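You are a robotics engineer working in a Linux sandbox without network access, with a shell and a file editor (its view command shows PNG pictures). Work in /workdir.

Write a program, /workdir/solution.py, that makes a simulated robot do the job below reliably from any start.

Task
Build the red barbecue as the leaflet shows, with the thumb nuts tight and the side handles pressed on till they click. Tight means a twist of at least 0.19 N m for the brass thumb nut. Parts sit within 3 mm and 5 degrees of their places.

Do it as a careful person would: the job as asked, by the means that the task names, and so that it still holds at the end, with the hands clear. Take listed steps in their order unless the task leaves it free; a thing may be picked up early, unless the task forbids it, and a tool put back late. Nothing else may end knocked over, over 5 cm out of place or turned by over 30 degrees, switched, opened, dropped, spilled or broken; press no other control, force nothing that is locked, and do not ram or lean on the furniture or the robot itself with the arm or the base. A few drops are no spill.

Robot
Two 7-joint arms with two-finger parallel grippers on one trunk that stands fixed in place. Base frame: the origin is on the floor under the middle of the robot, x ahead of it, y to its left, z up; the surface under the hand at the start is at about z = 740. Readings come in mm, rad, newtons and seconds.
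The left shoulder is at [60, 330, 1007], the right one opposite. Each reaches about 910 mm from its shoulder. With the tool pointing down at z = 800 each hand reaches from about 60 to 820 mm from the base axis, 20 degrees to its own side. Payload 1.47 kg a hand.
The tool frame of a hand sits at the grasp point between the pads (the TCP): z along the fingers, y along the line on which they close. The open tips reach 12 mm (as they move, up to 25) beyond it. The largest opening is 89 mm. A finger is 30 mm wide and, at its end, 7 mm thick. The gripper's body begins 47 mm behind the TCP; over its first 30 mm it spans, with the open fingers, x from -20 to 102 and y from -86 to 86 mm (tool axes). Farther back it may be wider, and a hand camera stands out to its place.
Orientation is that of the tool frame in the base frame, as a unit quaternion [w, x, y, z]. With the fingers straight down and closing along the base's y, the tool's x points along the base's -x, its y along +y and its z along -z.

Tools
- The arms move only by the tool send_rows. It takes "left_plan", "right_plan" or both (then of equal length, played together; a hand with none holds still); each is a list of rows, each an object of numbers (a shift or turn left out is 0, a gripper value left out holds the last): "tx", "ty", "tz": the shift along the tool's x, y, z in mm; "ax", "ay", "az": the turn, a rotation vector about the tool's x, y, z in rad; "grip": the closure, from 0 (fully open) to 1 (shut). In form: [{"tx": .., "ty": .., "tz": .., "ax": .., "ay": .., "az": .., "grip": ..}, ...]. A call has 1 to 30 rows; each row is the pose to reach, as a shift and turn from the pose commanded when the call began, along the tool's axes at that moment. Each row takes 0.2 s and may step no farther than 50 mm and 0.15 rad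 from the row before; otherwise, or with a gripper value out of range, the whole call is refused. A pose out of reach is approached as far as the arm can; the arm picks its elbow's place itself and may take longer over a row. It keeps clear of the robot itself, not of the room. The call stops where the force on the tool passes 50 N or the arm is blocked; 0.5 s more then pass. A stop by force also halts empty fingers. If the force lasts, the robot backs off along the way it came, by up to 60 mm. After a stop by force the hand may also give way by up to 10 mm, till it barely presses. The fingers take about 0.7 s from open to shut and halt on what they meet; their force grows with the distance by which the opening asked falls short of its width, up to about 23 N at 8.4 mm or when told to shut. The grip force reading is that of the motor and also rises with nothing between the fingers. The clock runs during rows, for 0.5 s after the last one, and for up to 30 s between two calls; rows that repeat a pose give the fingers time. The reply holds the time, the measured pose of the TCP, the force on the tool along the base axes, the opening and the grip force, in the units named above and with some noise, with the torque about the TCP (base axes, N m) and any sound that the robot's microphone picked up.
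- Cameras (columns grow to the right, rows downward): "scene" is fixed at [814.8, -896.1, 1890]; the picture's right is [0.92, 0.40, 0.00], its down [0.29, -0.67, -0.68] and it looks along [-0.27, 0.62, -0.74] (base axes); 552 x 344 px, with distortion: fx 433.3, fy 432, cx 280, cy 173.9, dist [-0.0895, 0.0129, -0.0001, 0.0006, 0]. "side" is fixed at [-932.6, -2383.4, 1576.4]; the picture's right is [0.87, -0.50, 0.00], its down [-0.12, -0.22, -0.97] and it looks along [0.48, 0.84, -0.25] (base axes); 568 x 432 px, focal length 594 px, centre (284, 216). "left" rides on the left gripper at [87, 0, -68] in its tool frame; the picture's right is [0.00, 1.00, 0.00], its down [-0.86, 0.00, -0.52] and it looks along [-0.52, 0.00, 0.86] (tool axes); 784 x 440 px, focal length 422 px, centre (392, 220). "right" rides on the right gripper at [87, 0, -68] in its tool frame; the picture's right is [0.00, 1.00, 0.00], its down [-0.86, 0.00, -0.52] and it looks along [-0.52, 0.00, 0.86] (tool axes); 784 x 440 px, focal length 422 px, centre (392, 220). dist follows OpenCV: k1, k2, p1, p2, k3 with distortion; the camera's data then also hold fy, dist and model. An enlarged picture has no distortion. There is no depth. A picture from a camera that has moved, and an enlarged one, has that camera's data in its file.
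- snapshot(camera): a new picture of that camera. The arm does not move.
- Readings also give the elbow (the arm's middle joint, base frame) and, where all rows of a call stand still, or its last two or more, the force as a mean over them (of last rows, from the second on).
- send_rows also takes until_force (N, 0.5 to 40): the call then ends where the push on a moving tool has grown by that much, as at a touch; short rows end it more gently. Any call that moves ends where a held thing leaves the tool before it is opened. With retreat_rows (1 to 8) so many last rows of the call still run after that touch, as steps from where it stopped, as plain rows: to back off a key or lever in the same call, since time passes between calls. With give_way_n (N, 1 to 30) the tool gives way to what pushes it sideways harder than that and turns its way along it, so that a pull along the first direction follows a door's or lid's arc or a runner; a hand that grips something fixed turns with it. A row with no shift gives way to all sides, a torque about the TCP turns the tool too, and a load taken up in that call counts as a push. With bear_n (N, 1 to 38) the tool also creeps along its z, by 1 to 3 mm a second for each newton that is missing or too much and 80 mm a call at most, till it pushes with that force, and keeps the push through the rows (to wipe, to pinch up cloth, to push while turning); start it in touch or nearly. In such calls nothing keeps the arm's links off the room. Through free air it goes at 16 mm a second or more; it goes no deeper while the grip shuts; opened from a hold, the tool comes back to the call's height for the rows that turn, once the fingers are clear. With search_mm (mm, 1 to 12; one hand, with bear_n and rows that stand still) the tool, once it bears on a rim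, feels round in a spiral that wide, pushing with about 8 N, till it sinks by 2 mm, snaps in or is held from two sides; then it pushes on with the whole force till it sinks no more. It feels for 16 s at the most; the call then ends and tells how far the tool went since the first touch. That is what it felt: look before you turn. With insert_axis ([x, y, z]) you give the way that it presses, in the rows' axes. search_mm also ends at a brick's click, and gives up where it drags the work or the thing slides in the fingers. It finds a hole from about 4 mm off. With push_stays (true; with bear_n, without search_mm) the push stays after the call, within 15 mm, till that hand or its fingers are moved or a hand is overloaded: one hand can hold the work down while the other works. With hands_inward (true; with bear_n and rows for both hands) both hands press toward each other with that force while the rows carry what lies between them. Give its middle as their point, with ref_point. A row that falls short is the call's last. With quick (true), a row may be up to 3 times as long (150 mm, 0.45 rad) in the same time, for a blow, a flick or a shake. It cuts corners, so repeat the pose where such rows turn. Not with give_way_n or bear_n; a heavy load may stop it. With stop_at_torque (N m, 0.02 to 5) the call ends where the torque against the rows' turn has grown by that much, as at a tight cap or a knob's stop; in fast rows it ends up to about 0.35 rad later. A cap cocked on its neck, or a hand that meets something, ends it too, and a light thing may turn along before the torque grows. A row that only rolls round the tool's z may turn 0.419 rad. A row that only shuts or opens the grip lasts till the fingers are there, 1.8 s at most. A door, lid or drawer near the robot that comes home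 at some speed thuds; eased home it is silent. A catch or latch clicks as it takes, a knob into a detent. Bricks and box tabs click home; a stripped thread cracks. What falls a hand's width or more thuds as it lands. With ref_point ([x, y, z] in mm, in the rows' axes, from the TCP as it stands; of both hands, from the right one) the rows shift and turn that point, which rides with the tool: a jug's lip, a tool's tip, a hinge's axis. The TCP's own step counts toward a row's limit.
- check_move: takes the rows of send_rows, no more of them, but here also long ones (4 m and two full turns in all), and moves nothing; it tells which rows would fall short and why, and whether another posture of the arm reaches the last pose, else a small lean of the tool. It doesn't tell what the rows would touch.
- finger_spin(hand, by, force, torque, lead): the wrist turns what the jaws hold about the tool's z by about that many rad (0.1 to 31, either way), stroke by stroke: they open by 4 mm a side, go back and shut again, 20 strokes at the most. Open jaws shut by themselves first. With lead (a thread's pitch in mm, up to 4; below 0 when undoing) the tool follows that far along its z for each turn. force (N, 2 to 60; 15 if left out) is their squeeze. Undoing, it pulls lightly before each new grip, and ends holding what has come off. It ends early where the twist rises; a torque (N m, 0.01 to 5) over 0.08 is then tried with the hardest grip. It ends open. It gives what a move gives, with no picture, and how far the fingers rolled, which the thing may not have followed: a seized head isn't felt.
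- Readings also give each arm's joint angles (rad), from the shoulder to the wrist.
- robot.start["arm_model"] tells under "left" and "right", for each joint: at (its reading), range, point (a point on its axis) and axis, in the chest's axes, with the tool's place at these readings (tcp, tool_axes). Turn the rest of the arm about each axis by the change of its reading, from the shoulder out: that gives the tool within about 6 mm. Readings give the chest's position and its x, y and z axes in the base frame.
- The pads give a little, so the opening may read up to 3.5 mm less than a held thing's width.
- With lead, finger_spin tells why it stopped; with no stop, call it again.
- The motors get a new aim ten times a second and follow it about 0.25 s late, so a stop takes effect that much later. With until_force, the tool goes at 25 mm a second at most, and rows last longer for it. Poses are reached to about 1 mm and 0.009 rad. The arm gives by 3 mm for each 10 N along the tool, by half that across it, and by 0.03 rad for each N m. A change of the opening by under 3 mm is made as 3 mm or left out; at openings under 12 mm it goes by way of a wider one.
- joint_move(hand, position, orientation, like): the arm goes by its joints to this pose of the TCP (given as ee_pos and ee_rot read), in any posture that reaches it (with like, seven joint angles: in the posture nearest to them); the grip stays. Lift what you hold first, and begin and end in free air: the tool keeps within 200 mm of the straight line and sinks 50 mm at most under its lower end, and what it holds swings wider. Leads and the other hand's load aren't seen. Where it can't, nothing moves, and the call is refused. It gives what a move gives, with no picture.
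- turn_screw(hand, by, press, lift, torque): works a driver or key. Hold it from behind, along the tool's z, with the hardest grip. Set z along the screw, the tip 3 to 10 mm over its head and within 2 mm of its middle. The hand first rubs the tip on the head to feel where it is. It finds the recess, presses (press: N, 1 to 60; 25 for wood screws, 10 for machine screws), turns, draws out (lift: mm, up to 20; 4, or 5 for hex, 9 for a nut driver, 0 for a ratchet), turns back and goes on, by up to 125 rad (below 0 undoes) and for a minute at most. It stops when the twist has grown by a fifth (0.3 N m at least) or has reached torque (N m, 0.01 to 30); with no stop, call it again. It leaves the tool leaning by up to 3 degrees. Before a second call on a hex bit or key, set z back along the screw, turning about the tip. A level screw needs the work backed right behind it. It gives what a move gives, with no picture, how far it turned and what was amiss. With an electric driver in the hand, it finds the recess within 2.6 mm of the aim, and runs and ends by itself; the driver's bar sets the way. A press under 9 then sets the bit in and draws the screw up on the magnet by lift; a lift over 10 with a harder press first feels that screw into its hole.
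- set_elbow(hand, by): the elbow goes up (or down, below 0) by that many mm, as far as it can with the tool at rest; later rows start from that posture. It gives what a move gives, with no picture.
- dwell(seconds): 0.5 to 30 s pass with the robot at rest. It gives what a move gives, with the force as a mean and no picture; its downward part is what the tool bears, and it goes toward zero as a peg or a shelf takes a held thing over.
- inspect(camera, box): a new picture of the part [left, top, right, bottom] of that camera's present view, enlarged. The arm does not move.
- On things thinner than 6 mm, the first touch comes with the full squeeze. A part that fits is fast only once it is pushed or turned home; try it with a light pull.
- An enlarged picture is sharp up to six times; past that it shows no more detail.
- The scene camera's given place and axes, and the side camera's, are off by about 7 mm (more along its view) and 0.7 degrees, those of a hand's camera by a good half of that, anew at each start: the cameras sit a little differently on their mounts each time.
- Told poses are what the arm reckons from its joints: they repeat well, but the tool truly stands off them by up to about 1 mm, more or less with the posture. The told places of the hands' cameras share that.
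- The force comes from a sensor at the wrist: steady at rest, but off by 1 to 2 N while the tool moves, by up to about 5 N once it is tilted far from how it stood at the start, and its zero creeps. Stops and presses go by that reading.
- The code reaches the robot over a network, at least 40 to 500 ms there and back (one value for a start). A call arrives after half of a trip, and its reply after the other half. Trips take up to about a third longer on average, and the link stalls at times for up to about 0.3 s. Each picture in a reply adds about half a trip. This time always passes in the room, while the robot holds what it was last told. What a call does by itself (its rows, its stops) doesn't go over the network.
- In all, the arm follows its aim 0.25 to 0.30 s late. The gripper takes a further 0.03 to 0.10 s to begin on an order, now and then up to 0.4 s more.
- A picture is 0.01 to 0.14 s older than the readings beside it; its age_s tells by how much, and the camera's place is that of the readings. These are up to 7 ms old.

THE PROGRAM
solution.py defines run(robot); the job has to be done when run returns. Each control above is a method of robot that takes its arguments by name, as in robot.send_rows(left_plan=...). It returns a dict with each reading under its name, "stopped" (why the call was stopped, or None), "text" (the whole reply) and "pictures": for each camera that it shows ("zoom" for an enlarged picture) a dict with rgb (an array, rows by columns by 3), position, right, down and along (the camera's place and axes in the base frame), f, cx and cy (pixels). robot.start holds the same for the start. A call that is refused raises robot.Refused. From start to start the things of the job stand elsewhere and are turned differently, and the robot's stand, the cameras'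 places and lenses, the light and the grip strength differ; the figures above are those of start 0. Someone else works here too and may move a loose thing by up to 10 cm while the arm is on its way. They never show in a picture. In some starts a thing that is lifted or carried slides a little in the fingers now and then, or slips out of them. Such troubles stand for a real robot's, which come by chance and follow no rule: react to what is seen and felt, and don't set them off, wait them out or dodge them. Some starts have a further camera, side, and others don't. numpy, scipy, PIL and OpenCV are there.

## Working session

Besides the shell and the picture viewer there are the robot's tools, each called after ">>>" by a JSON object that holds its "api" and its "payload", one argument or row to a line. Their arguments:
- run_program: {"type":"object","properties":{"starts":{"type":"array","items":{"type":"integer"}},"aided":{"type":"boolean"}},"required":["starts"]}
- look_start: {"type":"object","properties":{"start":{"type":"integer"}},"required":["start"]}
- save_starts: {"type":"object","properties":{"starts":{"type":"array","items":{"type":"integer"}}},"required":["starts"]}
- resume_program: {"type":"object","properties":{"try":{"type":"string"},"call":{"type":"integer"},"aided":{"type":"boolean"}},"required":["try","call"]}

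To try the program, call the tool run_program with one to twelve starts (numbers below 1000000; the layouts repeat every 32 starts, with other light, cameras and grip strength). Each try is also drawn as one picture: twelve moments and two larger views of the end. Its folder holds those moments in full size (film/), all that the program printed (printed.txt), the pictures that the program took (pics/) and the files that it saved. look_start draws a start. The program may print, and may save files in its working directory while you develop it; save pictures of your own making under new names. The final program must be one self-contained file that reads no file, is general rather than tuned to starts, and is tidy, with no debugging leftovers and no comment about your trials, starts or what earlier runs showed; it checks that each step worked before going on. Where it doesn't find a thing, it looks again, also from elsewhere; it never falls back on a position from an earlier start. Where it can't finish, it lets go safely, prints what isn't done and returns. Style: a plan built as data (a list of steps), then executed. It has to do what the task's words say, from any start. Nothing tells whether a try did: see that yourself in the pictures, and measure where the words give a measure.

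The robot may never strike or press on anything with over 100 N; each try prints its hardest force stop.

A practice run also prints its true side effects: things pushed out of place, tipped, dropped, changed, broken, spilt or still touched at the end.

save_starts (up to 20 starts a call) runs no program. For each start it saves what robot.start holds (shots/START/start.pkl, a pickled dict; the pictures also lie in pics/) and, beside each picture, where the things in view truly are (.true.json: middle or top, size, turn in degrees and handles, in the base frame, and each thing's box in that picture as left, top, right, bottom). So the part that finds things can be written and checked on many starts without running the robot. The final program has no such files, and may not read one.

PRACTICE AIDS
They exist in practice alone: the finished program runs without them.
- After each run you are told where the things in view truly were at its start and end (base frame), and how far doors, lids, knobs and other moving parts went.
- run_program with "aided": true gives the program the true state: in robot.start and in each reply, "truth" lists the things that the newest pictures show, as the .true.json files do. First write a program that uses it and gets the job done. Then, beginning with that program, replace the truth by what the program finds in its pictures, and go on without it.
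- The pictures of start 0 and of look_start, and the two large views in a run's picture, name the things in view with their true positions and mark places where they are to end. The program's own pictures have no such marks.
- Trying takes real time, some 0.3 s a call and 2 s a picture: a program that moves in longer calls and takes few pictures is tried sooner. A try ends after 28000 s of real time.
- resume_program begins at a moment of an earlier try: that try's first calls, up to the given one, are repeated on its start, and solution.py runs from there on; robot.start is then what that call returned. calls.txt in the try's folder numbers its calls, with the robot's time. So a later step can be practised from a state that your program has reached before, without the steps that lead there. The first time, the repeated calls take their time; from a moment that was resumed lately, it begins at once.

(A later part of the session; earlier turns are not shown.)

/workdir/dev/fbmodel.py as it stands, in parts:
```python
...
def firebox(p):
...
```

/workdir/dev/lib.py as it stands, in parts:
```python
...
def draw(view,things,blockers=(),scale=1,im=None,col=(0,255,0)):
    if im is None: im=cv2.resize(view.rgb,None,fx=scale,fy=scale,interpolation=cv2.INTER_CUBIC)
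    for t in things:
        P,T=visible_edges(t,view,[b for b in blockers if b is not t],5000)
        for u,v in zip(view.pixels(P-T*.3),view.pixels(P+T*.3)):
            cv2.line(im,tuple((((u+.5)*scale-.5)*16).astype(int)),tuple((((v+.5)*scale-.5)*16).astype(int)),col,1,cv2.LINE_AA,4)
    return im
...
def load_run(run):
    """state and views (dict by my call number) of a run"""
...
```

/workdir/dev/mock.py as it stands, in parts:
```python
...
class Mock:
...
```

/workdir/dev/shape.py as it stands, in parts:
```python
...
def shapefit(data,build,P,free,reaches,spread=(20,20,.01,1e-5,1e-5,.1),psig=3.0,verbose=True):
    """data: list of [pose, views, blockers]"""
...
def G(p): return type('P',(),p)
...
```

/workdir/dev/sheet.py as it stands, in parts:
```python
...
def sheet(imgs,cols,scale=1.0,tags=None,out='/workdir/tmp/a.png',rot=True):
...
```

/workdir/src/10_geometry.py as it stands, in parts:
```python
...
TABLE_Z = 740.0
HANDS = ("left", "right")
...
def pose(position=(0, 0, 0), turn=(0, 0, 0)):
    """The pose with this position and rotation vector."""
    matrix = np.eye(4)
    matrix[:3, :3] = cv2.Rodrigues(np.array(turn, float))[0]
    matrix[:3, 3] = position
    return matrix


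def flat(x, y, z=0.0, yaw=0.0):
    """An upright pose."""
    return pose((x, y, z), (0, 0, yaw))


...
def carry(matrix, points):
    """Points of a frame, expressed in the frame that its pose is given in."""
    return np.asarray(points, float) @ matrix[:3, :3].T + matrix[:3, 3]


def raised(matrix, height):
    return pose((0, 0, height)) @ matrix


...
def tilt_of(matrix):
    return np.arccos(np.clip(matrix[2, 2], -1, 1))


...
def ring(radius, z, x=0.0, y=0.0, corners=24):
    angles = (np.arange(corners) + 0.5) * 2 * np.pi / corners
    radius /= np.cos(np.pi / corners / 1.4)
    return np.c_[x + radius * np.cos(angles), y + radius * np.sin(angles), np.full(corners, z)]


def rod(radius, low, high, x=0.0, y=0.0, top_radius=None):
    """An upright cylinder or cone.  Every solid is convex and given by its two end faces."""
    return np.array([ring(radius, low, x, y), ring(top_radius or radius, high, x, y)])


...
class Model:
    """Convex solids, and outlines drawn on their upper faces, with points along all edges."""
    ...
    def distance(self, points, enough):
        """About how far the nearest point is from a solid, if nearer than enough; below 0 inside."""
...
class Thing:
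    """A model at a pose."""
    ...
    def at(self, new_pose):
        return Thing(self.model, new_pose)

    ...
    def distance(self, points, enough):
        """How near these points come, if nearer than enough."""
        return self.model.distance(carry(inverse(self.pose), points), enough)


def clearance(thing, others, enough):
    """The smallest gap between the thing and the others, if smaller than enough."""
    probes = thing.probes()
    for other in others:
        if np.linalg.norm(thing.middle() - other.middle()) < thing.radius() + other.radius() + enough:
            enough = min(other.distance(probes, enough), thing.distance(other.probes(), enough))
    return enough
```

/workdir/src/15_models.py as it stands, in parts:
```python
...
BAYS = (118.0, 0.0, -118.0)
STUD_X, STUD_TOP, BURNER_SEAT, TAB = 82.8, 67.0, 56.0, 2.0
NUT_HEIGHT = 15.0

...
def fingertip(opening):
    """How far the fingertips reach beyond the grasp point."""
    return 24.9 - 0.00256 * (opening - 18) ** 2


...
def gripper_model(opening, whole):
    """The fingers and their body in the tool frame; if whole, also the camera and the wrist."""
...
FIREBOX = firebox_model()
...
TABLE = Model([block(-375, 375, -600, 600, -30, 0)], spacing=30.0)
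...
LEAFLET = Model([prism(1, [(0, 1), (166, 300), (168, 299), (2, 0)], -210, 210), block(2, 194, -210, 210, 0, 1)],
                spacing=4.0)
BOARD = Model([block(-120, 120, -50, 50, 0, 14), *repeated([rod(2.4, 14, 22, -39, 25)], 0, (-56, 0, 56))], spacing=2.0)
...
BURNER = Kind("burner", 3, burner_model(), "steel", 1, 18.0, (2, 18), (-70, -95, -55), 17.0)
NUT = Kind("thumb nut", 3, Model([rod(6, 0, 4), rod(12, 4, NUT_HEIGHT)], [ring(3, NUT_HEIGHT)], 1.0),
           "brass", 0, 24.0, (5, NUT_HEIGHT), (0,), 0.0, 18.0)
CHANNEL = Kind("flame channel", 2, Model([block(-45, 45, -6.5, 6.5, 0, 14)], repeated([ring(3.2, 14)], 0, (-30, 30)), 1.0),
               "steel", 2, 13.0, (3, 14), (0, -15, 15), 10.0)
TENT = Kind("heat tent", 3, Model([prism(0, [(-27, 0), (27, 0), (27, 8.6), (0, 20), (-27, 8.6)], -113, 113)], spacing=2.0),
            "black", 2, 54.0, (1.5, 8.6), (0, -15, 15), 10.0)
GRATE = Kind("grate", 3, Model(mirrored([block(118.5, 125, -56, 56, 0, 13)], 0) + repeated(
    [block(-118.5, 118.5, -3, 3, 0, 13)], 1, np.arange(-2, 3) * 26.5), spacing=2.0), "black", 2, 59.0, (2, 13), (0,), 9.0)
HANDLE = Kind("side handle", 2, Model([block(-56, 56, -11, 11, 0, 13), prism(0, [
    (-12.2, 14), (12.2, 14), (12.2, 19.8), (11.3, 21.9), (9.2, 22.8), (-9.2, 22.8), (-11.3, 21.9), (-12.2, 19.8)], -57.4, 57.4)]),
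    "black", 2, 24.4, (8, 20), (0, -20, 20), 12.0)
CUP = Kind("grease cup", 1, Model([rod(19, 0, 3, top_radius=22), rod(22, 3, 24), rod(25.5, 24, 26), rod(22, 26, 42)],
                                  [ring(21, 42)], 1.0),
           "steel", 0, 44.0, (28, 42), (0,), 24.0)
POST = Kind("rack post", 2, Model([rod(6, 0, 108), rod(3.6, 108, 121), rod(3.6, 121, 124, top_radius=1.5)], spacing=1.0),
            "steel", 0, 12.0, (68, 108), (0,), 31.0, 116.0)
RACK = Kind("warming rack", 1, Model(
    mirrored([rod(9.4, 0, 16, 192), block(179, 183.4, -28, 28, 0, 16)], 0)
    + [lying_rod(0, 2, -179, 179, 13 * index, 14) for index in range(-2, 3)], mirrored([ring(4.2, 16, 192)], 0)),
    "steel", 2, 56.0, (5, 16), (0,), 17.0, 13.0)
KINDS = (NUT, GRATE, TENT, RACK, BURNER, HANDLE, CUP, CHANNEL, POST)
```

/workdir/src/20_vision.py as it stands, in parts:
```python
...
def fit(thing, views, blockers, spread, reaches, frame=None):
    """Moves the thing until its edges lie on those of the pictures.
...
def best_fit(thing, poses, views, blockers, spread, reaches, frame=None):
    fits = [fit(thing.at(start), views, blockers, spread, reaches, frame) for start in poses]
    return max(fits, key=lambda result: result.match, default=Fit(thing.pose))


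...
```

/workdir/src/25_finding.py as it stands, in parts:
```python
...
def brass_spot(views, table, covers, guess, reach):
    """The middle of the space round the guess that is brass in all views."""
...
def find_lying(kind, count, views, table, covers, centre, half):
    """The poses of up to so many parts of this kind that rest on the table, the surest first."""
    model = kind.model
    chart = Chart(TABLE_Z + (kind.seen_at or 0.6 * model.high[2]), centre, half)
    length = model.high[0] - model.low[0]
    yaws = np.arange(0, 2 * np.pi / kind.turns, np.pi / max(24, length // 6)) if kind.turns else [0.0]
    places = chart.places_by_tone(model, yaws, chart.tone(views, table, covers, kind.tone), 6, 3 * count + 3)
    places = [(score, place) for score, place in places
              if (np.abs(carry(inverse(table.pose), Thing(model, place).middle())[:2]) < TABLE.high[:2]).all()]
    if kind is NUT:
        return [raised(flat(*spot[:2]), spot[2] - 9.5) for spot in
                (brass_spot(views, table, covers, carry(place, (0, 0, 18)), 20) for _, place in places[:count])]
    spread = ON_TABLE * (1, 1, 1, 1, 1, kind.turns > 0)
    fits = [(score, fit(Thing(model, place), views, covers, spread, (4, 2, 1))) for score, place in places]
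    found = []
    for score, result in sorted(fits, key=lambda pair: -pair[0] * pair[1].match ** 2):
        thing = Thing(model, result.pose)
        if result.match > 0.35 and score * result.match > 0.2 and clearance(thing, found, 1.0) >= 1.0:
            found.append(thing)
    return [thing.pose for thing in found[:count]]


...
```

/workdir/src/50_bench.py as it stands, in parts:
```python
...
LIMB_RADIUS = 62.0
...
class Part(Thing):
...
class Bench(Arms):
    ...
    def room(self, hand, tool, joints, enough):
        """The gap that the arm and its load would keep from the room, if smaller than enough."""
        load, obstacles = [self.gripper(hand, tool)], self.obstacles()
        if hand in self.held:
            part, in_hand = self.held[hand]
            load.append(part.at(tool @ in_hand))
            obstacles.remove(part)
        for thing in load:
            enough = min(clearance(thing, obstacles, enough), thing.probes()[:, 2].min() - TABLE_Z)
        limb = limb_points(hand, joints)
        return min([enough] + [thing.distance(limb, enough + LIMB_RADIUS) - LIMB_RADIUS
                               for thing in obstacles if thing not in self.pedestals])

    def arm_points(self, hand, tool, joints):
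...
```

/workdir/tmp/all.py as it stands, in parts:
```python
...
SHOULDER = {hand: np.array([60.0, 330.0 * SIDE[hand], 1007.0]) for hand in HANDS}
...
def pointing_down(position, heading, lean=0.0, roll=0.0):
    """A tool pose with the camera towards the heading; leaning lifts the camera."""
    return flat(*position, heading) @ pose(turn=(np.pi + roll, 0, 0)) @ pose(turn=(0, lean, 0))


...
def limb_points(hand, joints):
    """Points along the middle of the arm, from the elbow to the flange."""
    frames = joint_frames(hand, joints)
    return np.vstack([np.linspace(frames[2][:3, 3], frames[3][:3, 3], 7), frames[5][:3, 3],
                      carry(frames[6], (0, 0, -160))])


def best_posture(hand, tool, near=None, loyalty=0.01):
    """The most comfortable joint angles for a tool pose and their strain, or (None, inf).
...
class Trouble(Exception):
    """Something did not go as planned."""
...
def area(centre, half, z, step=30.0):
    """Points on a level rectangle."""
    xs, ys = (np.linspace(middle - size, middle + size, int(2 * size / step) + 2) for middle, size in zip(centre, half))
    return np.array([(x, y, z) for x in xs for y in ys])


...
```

View /workdir/tmp/a.png

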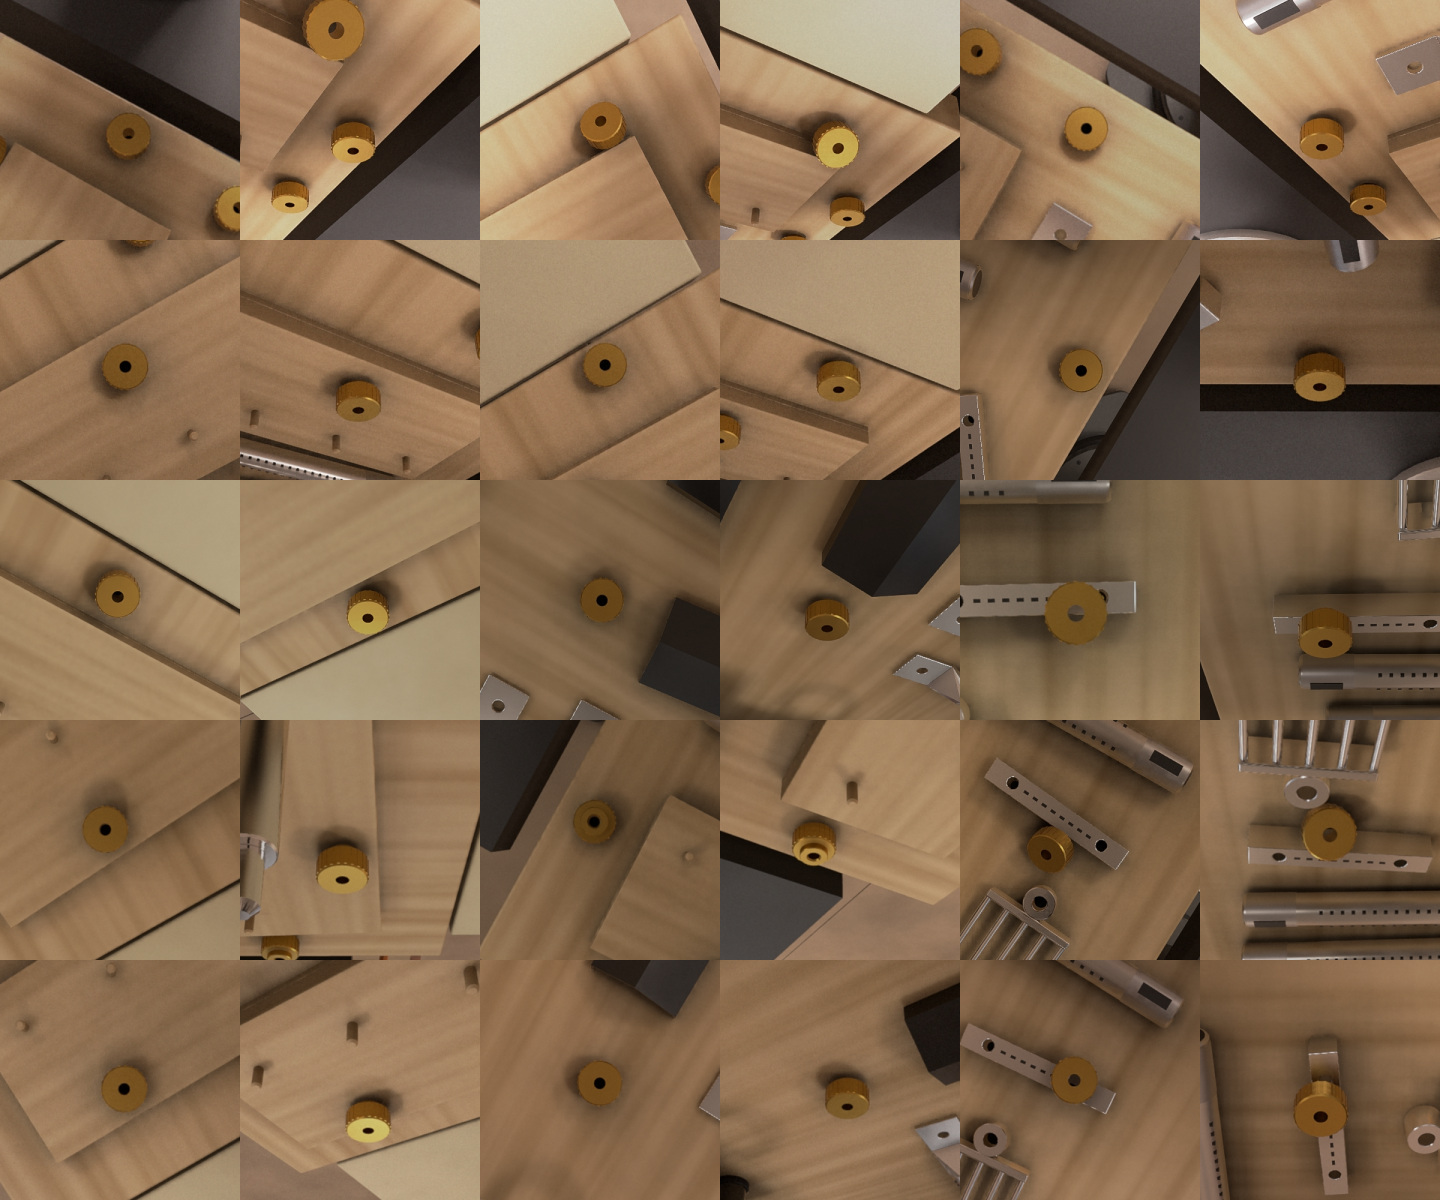

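```bash
cd /workdir
python3 - <<'E'
s=open('src/15_models.py').read()
s=s.replace("Model([rod(6, 0, 4), rod(12, 4, NUT_HEIGHT)], [ring(3, NUT_HEIGHT)], 1.0)","Model([rod(3, -0.1, 0), rod(6.5, 0, 4), rod(12, 4, NUT_HEIGHT)], [ring(3, NUT_HEIGHT)], 0.8)")
open('src/15_models.py','w').write(s)
s=open('src/25_finding.py').read()
s+='''

def fit_nut(centre, views, blockers):
    """The fit of a nut that rests in any attitude with its head at about this point."""
    turns = [flat(0, 0, 0, heading) @ pose(turn=(0, tilt, 0)) for tilt, count in ((0, 1), (0.6, 8), (1.57, 8), (np.pi, 1))
             for heading in np.arange(count) * np.pi / 4]
    starts = [pose(centre) @ turn @ flat(0, 0, -9.5) for turn in turns]
    return best_fit(Thing(NUT.model, starts[0]), starts, views, blockers, (3, 3, 3, 0.25, 0.25, 0.25), (2.5, 1.5, 0.8, 0.4),
                    pose(centre))
'''
open('src/25_finding.py','w').write(s)
E
cat > tmp/nut.py <<'E'
import sys; sys.path.insert(0,'/workdir/dev')
from lib import *
ims=[]; K={k.name:k for k in KINDS}
for s in (96,98,101,102,103):
    S,W=load_run(f'014_start{s}'); table=Thing(TABLE,S['table'])
    things=[Thing(K[n].model,T) for n,T,_ in S['parts'] if K[n] is not NUT]+[Thing(BOARD,S['board'])]
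    for T,ns in S['groups']:
        V=[W[n] for n in ns]; t0=time.time()
        c=brass_spot(V,table,[],carry(T,(0,0,12)),24); r=fit_nut(c,V,things)
        print(s,c,r.pose[:3,3],'tilt %.2f match %.2f %.1fs'%(tilt_of(r.pose),r.match,time.time()-t0))
        ims+=[draw(v,[Thing(NUT.model,r.pose)])[70:370,242:542] for v in V]
sheet(ims,10,.52,rot=False)
E
python3 tmp/nut.py
```

```text
96 [ 204.83 -277.56  748.93] [ 204.98 -277.1   739.42] tilt 0.02 match 0.75 0.8s
96 [ 252.95 -344.62  752.69] [ 252.85 -339.67  744.17] tilt 0.55 match 0.81 0.8s
96 [ 212.35 -203.12  749.84] [ 211.83 -202.82  741.83] tilt 0.05 match 0.81 0.8s
98 [ 336.48 -397.28  762.32] [ 336.62 -398.29  755.21] tilt 0.04 match 0.83 0.9s
98 [ 290.15 -462.86  749.64] [ 290.24 -462.9   741.59] tilt 0.04 match 0.84 0.8s
98 [ 203.12 -223.46  749.28] [ 202.68 -223.58  740.6 ] tilt 0.01 match 0.84 0.9s
101 [ 338.25 -552.91  753.07] [ 337.78 -553.51  742.51] tilt 0.02 match 0.83 0.9s
101 [ 515.88 -285.03  749.98] [ 515.91 -285.45  742.72] tilt 0.04 match 0.83 0.8s
101 [ 255.84 -210.47  762.97] [ 255.2  -210.56  755.67] tilt 0.05 match 0.83 0.8s
102 [ 319.1  -461.14  761.48] [ 319.42 -461.55  754.03] tilt 0.02 match 0.81 0.8s
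102 [ 208.49 -416.26  747.35] [ 206.61 -416.9   735.85] tilt 0.05 match 0.70 0.8s
102 [ 273.68 -146.33  752.42] [ 272.55 -150.91  745.51] tilt 0.69 match 0.77 0.8s
103 [ 278.13 -465.01  763.41] [ 278.23 -464.55  755.53] tilt 0.01 match 0.82 0.8s
103 [ 519.09 -199.87  749.42] [ 518.82 -199.42  740.44] tilt 0.03 match 0.73 0.8s
103 [ 290.74 -168.22  760.03] [ 289.06 -168.22  756.58] tilt 0.04 match 0.85 0.8s
```

View /workdir/tmp/a.png

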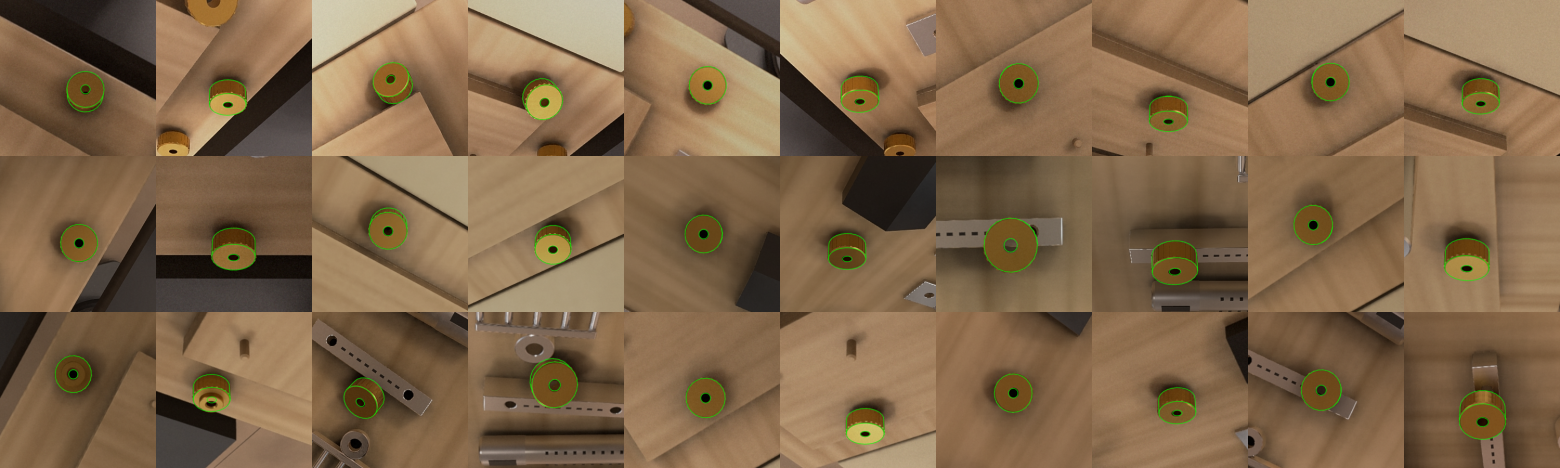

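```bash
cd /workdir && cat > tmp/f6.py <<'E'
import sys; sys.path.insert(0,'dev')
from shape import *
S,W=load_run('014_start102'); V=[W[n] for n in S['groups'][1][1]]
def nut(p):
    p=G(p); return Model([rod(3,-.1,0),rod(p.b,0,p.z),rod(p.r,p.z,p.h)],[ring(3,p.h)],.5)
d=[[flat(206.6,-416.9,755)@pose(turn=(np.pi,0,0)),V,[]]]
P=shapefit(d,nut,dict(r=12,h=15,b=7,z=4),['r','h','b','z'],(1.5,1,.5,.3),spread=(2,2,2,.02,.02,1e-5),psig=1); print(d[0][0][:3,3])
sheet([draw(v,[Thing(nut(P),d[0][0])],scale=3)[420:900,936:1416] for v in V]+[cv2.resize(v.rgb[140:300,312:472],None,fx=3,fy=3,interpolation=cv2.INTER_CUBIC) for v in V],4,.8,rot=False)
m=nut(P)
for s in (96,98,101,102,103):
    S,W=load_run(f'014_start{s}'); table=Thing(TABLE,S['table'])
    for T,ns in S['groups']:
        V=[W[n] for n in ns]; c=brass_spot(V,table,[],carry(T,(0,0,12)),24); r=fit_nut(c,V,[]); F=r.pose@flat(0,0,9.5)
        print(s,[round(fit(Thing(m,F@pose(turn=(a,0,0))@flat(0,0,-9.5)),V,[],(2,2,2,.1,.1,.1),(1.5,.8,.4),F).match,2) for a in (0,np.pi)],end='; ')
E
python3 tmp/f6.py
```

```text
r=12.19, h=14.17(±0.2), b=7.82, z=3.24 match 0.79
[ 207.22 -417.15  754.45]
96 [np.float64(0.77), np.float64(0.52)]; 96 [np.float64(0.81), np.float64(0.49)]; 96 [np.float64(0.8), np.float64(0.54)]; 98 [np.float64(0.85), np.float64(0.6)]; 98 [np.float64(0.84), np.float64(0.59)]; 98 [np.float64(0.85), np.float64(0.56)]; 101 [np.float64(0.82), np.float64(0.52)]; 101 [np.float64(0.83), np.float64(0.56)]; 101 [np.float64(0.82), np.float64(0.54)]; 102 [np.float64(0.84), np.float64(0.56)]; 102 [np.float64(0.78), np.float64(0.78)]; 102 [np.float64(0.77), np.float64(0.53)]; 103 [np.float64(0.85), np.float64(0.58)]; 103 [np.float64(0.73), np.float64(0.51)]; 103 [np.float64(0.83), np.float64(0.54)]; 
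```

View /workdir/tmp/a.png

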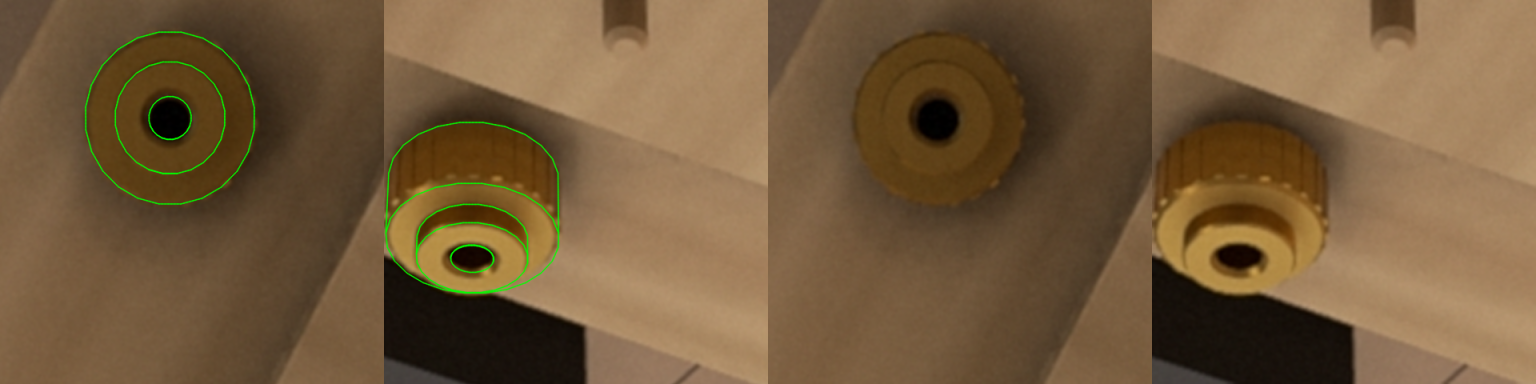

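```bash
cd /workdir && python3 - <<'E'
s=open('src/15_models.py').read()
s=s.replace("rod(6.5, 0, 4), rod(12, 4, NUT_HEIGHT)]","rod(7.7, 0, 3.7), rod(12, 3.7, NUT_HEIGHT)]")
open('src/15_models.py','w').write(s)
s=open('src/25_finding.py').read()
a=s.index("def fit_nut")
s=s[:a]+'''def fit_nut(centre, views, blockers):
    """The fit of a nut that rests in any attitude with its head at about this point."""
    def tried(head):
        return fit(Thing(NUT.model, head @ flat(0, 0, -NUT_HEAD)), views, blockers, (3, 3, 3, 0.25, 0.25, 0.25),
                   (2.5, 1.5, 0.8, 0.4), head)

    best = max((tried(flat(*centre, heading) @ pose(turn=(0, tilt, 0))) for tilt, count in ((0, 1), (0.6, 8), (1.57, 8))
                for heading in np.arange(count) * np.pi / 4), key=lambda result: result.match)
    overturned = tried(best.pose @ pose((0, 0, NUT_HEAD), (np.pi, 0, 0)))
    collar_shows = tilt_of(overturned.pose) > 2 and overturned.match > 0.87 * best.match
    return overturned if collar_shows or overturned.match > best.match else best
'''
s=s.replace("spot[2] - 9.5","spot[2] - NUT_HEAD")
open('src/25_finding.py','w').write(s)
s=open('src/15_models.py').read()
s=s.replace("NUT_HEIGHT = 15.0","NUT_HEIGHT, NUT_HEAD = 15.0, 9.4")
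open('src/15_models.py','w').write(s)
E
cat > src/70_planner.py <<'E'


# ---------------------------------------------------------------------------------------------
# Choosing hands and holds
# ---------------------------------------------------------------------------------------------

PLAY = 9.0          # how much wider than a part the fingers open


@functools.cache
def holds_of(kind):
    """The costs and the tool poses, in the part's frame, of the ways to hold it; the cheapest first."""
    tip, holds = fingertip(kind.width), []
    pad = np.array([(x, 0, tip - z) for x in range(-15, 16) for z in range(43)])
    for heading, (rank, along) in itertools.product((0, np.pi)[:1 + (kind.turns == 1)], enumerate(kind.holds)):
        cost = 0.15 * rank + 0.05 * heading
        for lean in np.arange(-15, 16) * 0.1:
            tool = pointing_down((0, 0, 0), heading, lean)
            points = carry(tool, pad)
            lift = kind.sides[0] - points[:, 2].min()
            touch = points[points[:, 2] + lift <= kind.sides[1]].mean(0)
            holds.append((cost + 1.2 * abs(lean), flat(along - touch[0], 0, lift) @ tool))
        for lean, share, side in itertools.product(np.arange(-31, 32) * 0.1, (0.25, 0.75), (0, -11, 11)):
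            if not kind.turns or (abs(lean) < 1.2 and not rank):
                spot = (along, 0, np.interp(share, (0, 1), kind.sides))
                holds.append((cost + 1.5 + 0.4 * abs(lean) + 0.03 * abs(side),
                              pointing_down(spot, heading, lean) @ flat(side, 0, 4 - tip)))
    return sorted(holds, key=lambda hold: hold[0])


def alike(kind, place):
    """The poses in which a part looks the same as at this one."""
    count = kind.turns or 24
    return [place @ flat(0, 0, 0, 2 * np.pi * index / count) for index in range(count)]


@dataclass
class Way:
    """How a hand moves a part from one pose to another."""
    cost: float
    part: Part = None
    hand: str = None
    hold: np.ndarray = None
    start: np.ndarray = None
    end: np.ndarray = None


class Planner(Surveyor):
    """Works out which hand takes which part, and how."""

    def gap(self, part, tool):
        """The room round the open gripper on its way down to this pose, up to 8 mm."""
        gripper, obstacles = Thing(gripper_model(round(part.kind.width + PLAY), True), tool), self.obstacles(part)
        return min(clearance(gripper.at(raised(tool, height)), obstacles, 8.0) for height in (0, 14, 40))

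    def stance(self, hand, part, place, hold, limit):
        """The least cost, if under the limit, of holding the part at this place, and its pose for that."""
        shut, options = gripper_model(round(part.kind.width), True).corners, []
        for turned in alike(part.kind, place):
            tool = turned @ hold
            if tool[2, 2] < 0.1 and carry(tool, shut)[:, 2].min() > min(TABLE_Z, place[2, 3]) + 0.8:
                joints, strain = best_posture(hand, tool)
                if strain < limit:
                    options.append((strain, joints, turned))
        best = (np.inf, None)
        for strain, joints, turned in sorted(options, key=lambda option: option[0]):
            if strain >= min(limit, best[0]):
                break
            tool = turned @ hold
            above, strain_above = best_posture(hand, raised(tool, part.kind.lead + 45), joints, 0.1)
            if above is not None and self.limb_room(hand, joints, 15) >= 15:
                gap = self.gap(part, tool)
                cost = max(strain, strain_above) + 0.02 * (8 - gap) ** 2
                if gap > 0.5 and cost < min(limit, best[0]):
                    best = (cost, turned)
        return best

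    def best_way(self, parts, goal, square=False, limit=5.0):
        """The cheapest way to move one of these parts to the goal; if square, with the tool along its axis."""
        best = Way(limit)
        for cost, hold in holds_of(parts[0].kind)[:1 if square else None]:
            for hand in HANDS:
                starts = [(*self.stance(hand, part, part.pose, hold, best.cost - cost), part)
                          for part in parts if cost < best.cost and self.may_reach(hand, part.pose, goal)]
                taking, start, part = min(starts, key=lambda option: option[0], default=(np.inf, None, None))
                if start is not None:
                    setting, end = self.stance(hand, part, goal, hold, best.cost - cost - taking)
                    if end is not None:
                        best = Way(cost + taking + setting, part, hand, hold, start, end)
        return best

    @staticmethod
    def may_reach(hand, *places):
        return all(np.linalg.norm(place[:3, 3] - SHOULDER[hand]) < 1050 for place in places)

    def free_spots(self, part, goal):
        """Level poses on the table with room round them, those handy for the way to the goal first."""
        middle = (part.model.low + part.model.high) / 2 * (1, 1, 0)
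        spots = carry(self.table.pose, area((0, 0), TABLE.high[:2] - 60, 0, 25))
        far = np.max([np.linalg.norm(spots - SHOULDER[hand], axis=1) for hand in HANDS], axis=0)
        taken, obstacles = [], self.obstacles(part)
        for spot in spots[np.argsort(far)]:
            for yaw in (0, np.pi / 2)[:1 + (part.kind.turns > 0)]:
                place = flat(*spot, yaw) @ pose(-middle)
                if all(np.linalg.norm(spot - other) > 60 for other in taken) and all(
                        clearance(part.at(raised(place, height)), obstacles, 22) >= 22 for height in (0, 40, 80)):
                    taken.append(spot)
                    yield place

    def next_way(self, parts, goal, square, halts):
        """The way to the goal, or else the way to a halt from which the part can be taken there."""
        best = self.best_way(parts, goal, square)
        if best.cost < 2.0:
            return best, True
        direct = best
        for part in parts:
            for halt in itertools.chain(halts, itertools.islice(self.free_spots(part, goal), 6)):
                first = self.best_way([part], halt, limit=best.cost - 1.2)
                if first.part:
                    start, part.pose = part.pose, halt
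                    first.cost += 1.2 + self.best_way([part], goal, square, best.cost - 1.2 - first.cost).cost
                    part.pose = start
                    best = first if first.cost < best.cost - 0.01 else best
        if not best.part:
            raise Trouble(f"no hand can take a {parts[0].kind.name} to its place")
        return best, best is direct
E
python3 - <<'E'
s=open('/workdir/src/50_bench.py').read()
s=s.replace('''        limb = limb_points(hand, joints)
        return min([enough] + [thing.distance(limb, enough + LIMB_RADIUS) - LIMB_RADIUS
                               for thing in obstacles if thing not in self.pedestals])
''','''        return self.limb_room(hand, joints, enough)

    def limb_room(self, hand, joints, enough):
        limb, loads = limb_points(hand, joints), [part for part, _ in self.held.values()]
        return min(thing.distance(limb, enough + LIMB_RADIUS)
                   for thing in self.obstacles(*loads) if thing not in self.pedestals) - LIMB_RADIUS if self.table else enough
''')
open('/workdir/src/50_bench.py','w').write(s)
E
cat > src/85_plan.py <<'E'


# ---------------------------------------------------------------------------------------------
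# The plan
# ---------------------------------------------------------------------------------------------

@dataclass(eq=False)
class Step:
    """A part and its seat in the firebox's frame."""
    name: str
    kind: Kind
    seat: np.ndarray
    fastening: str = None


def row(kind, names, x, ys, z, yaw=0.0, fastening=None):
    return [Step(f"{name} {kind.name}".strip(), kind, flat(x, y, z, yaw), fastening) for name, y in zip(names, ys)]


THREE = ("left", "middle", "right")
PLAN = [
    *row(BURNER, THREE, STUD_X, BAYS, BURNER_SEAT),
    *row(NUT, THREE, STUD_X, BAYS, BURNER_SEAT + TAB, fastening="screw"),
    *row(CHANNEL, HANDS, 12, (59, -59), 59.5, np.pi / 2),
    *row(TENT, THREE, 0, BAYS, 81),
    *row(GRATE, THREE[::-1], 0, BAYS[::-1], 104.8),
    *row(HANDLE, HANDS, 0, (209, -209), 79, fastening="click"),
    *row(CUP, [""], -102, [-212], 47.3),
    *row(POST, HANDS, 112, (192, -192), 75),
    *row(RACK, [""], 112, [0], 183, np.pi / 2),
]
E
cat > tmp/plan.py <<'E'
import sys; sys.path.insert(0,'/workdir/dev')
from lib import *
from mock import Mock
K={k.name:k for k in KINDS}
def bench(r):
    S,W=load_run(r); b=Planner(Mock()); b.firebox=Thing(FIREBOX,S['firebox']); b.table=Thing(TABLE,S['table']); b.leaflet=Thing(LEAFLET,S['leaflet']); b.board=Thing(BOARD,S['board'])
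    b.parts=[Part(K[n].model,T,K[n]) for n,T,_ in S['parts']]
    for p in b.parts:
        if p.kind is NUT: p.pose[2,3]=740 if p.pose[2,3]<746 else 754
    return b
if __name__=='__main__':
  for r in sys.argv[1:]:
    b=bench(r); print(r)
    for k,st in enumerate(PLAN):
        goal=b.firebox.pose@st.seat; t0=time.time(); out=''
        for leg in range(3):
            parts=[p for p in b.parts if p.kind is st.kind and not p.mounted]
            halts=[b.firebox.pose@o.seat for o in PLAN[k+1:] if o.kind is st.kind and not o.fastening]
            try: w,direct=b.next_way(parts,goal,st.fastening=='screw',halts)
            except (Trouble,IndexError) as e: out+=' FAIL '+str(e); break
            T=w.start@w.hold; out+=f' {w.hand[0]} c={w.cost:.1f} lean={np.arcsin(T[2,0]):.1f}'+('' if direct else f' via {w.end[:3,3].round()}')
            w.part.pose=w.end
            if direct: w.part.mounted=True; break
        print('  ',st.name,out,'%.1fs'%(time.time()-t0))
E
python3 tmp/plan.py 014_start96 014_start97
```

```text
014_start96
   left burner  l c=0.5 lean=-0.2 0.9s
   middle burner  l c=0.6 lean=-0.2 0.7s
   right burner  l c=0.6 lean=0.0 0.4s
   left thumb nut  l c=0.3 lean=0.0 0.3s
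   middle thumb nut  l c=0.3 lean=0.0 0.3s
   right thumb nut  l c=2.9 lean=0.6 via [ 240. -146.  740.] l c=0.3 lean=0.0 16.0s
   left flame channel  l c=0.3 lean=-0.0 0.1s
   right flame channel  l c=0.6 lean=-0.1 0.1s
   left heat tent  l c=0.2 lean=0.1 0.1s
   middle heat tent  r c=0.2 lean=0.1 0.1s
   right heat tent  r c=0.0 lean=-0.0 0.0s
   right grate  l c=0.0 lean=0.0 0.0s
   middle grate  l c=0.1 lean=0.0 0.0s
   left grate  l c=0.2 lean=0.1 0.0s
   left side handle  FAIL no hand can take a side handle to its place 19.4s
   right side handle  FAIL no hand can take a side handle to its place 27.8s
   grease cup  r c=1.3 lean=0.5 2.1s
   left rack post  l c=0.1 lean=0.1 0.4s
   right rack post  r c=0.0 lean=0.0 0.1s
   warming rack  FAIL no hand can take a warming rack to its place 11.2s
014_start97
   left burner  l c=0.6 lean=0.0 0.7s
   middle burner  r c=0.5 lean=-0.2 0.4s
   right burner  r c=0.5 lean=-0.2 0.2s
   left thumb nut  r c=1.6 lean=0.0 via [364.  -4. 740.] l c=0.4 lean=0.0 12.6s
   middle thumb nut  r c=0.7 lean=0.0 0.3s
   right thumb nut  r c=1.1 lean=0.0 0.2s
   left flame channel  r c=0.2 lean=-0.0 0.2s
   right flame channel  l c=1.9 lean=0.9 1.2s
   left heat tent  r c=0.1 lean=0.0 0.0s
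   middle heat tent  r c=0.0 lean=0.0 0.0s
   right heat tent  r c=1.4 lean=0.7 0.1s
   right grate  r c=0.2 lean=0.1 0.1s
   middle grate  l c=0.0 lean=-0.0 0.0s
   left grate  l c=0.1 lean=0.1 0.0s
   left side handle  FAIL no hand can take a side handle to its place 27.3s
   right side handle  FAIL no hand can take a side handle to its place 24.6s
   grease cup  r c=0.2 lean=0.0 0.4s
   left rack post  r c=0.9 lean=0.7 1.5s
   right rack post  r c=0.2 lean=0.1 0.3s
   warming rack  l c=0.9 lean=-0.6 0.2s
```

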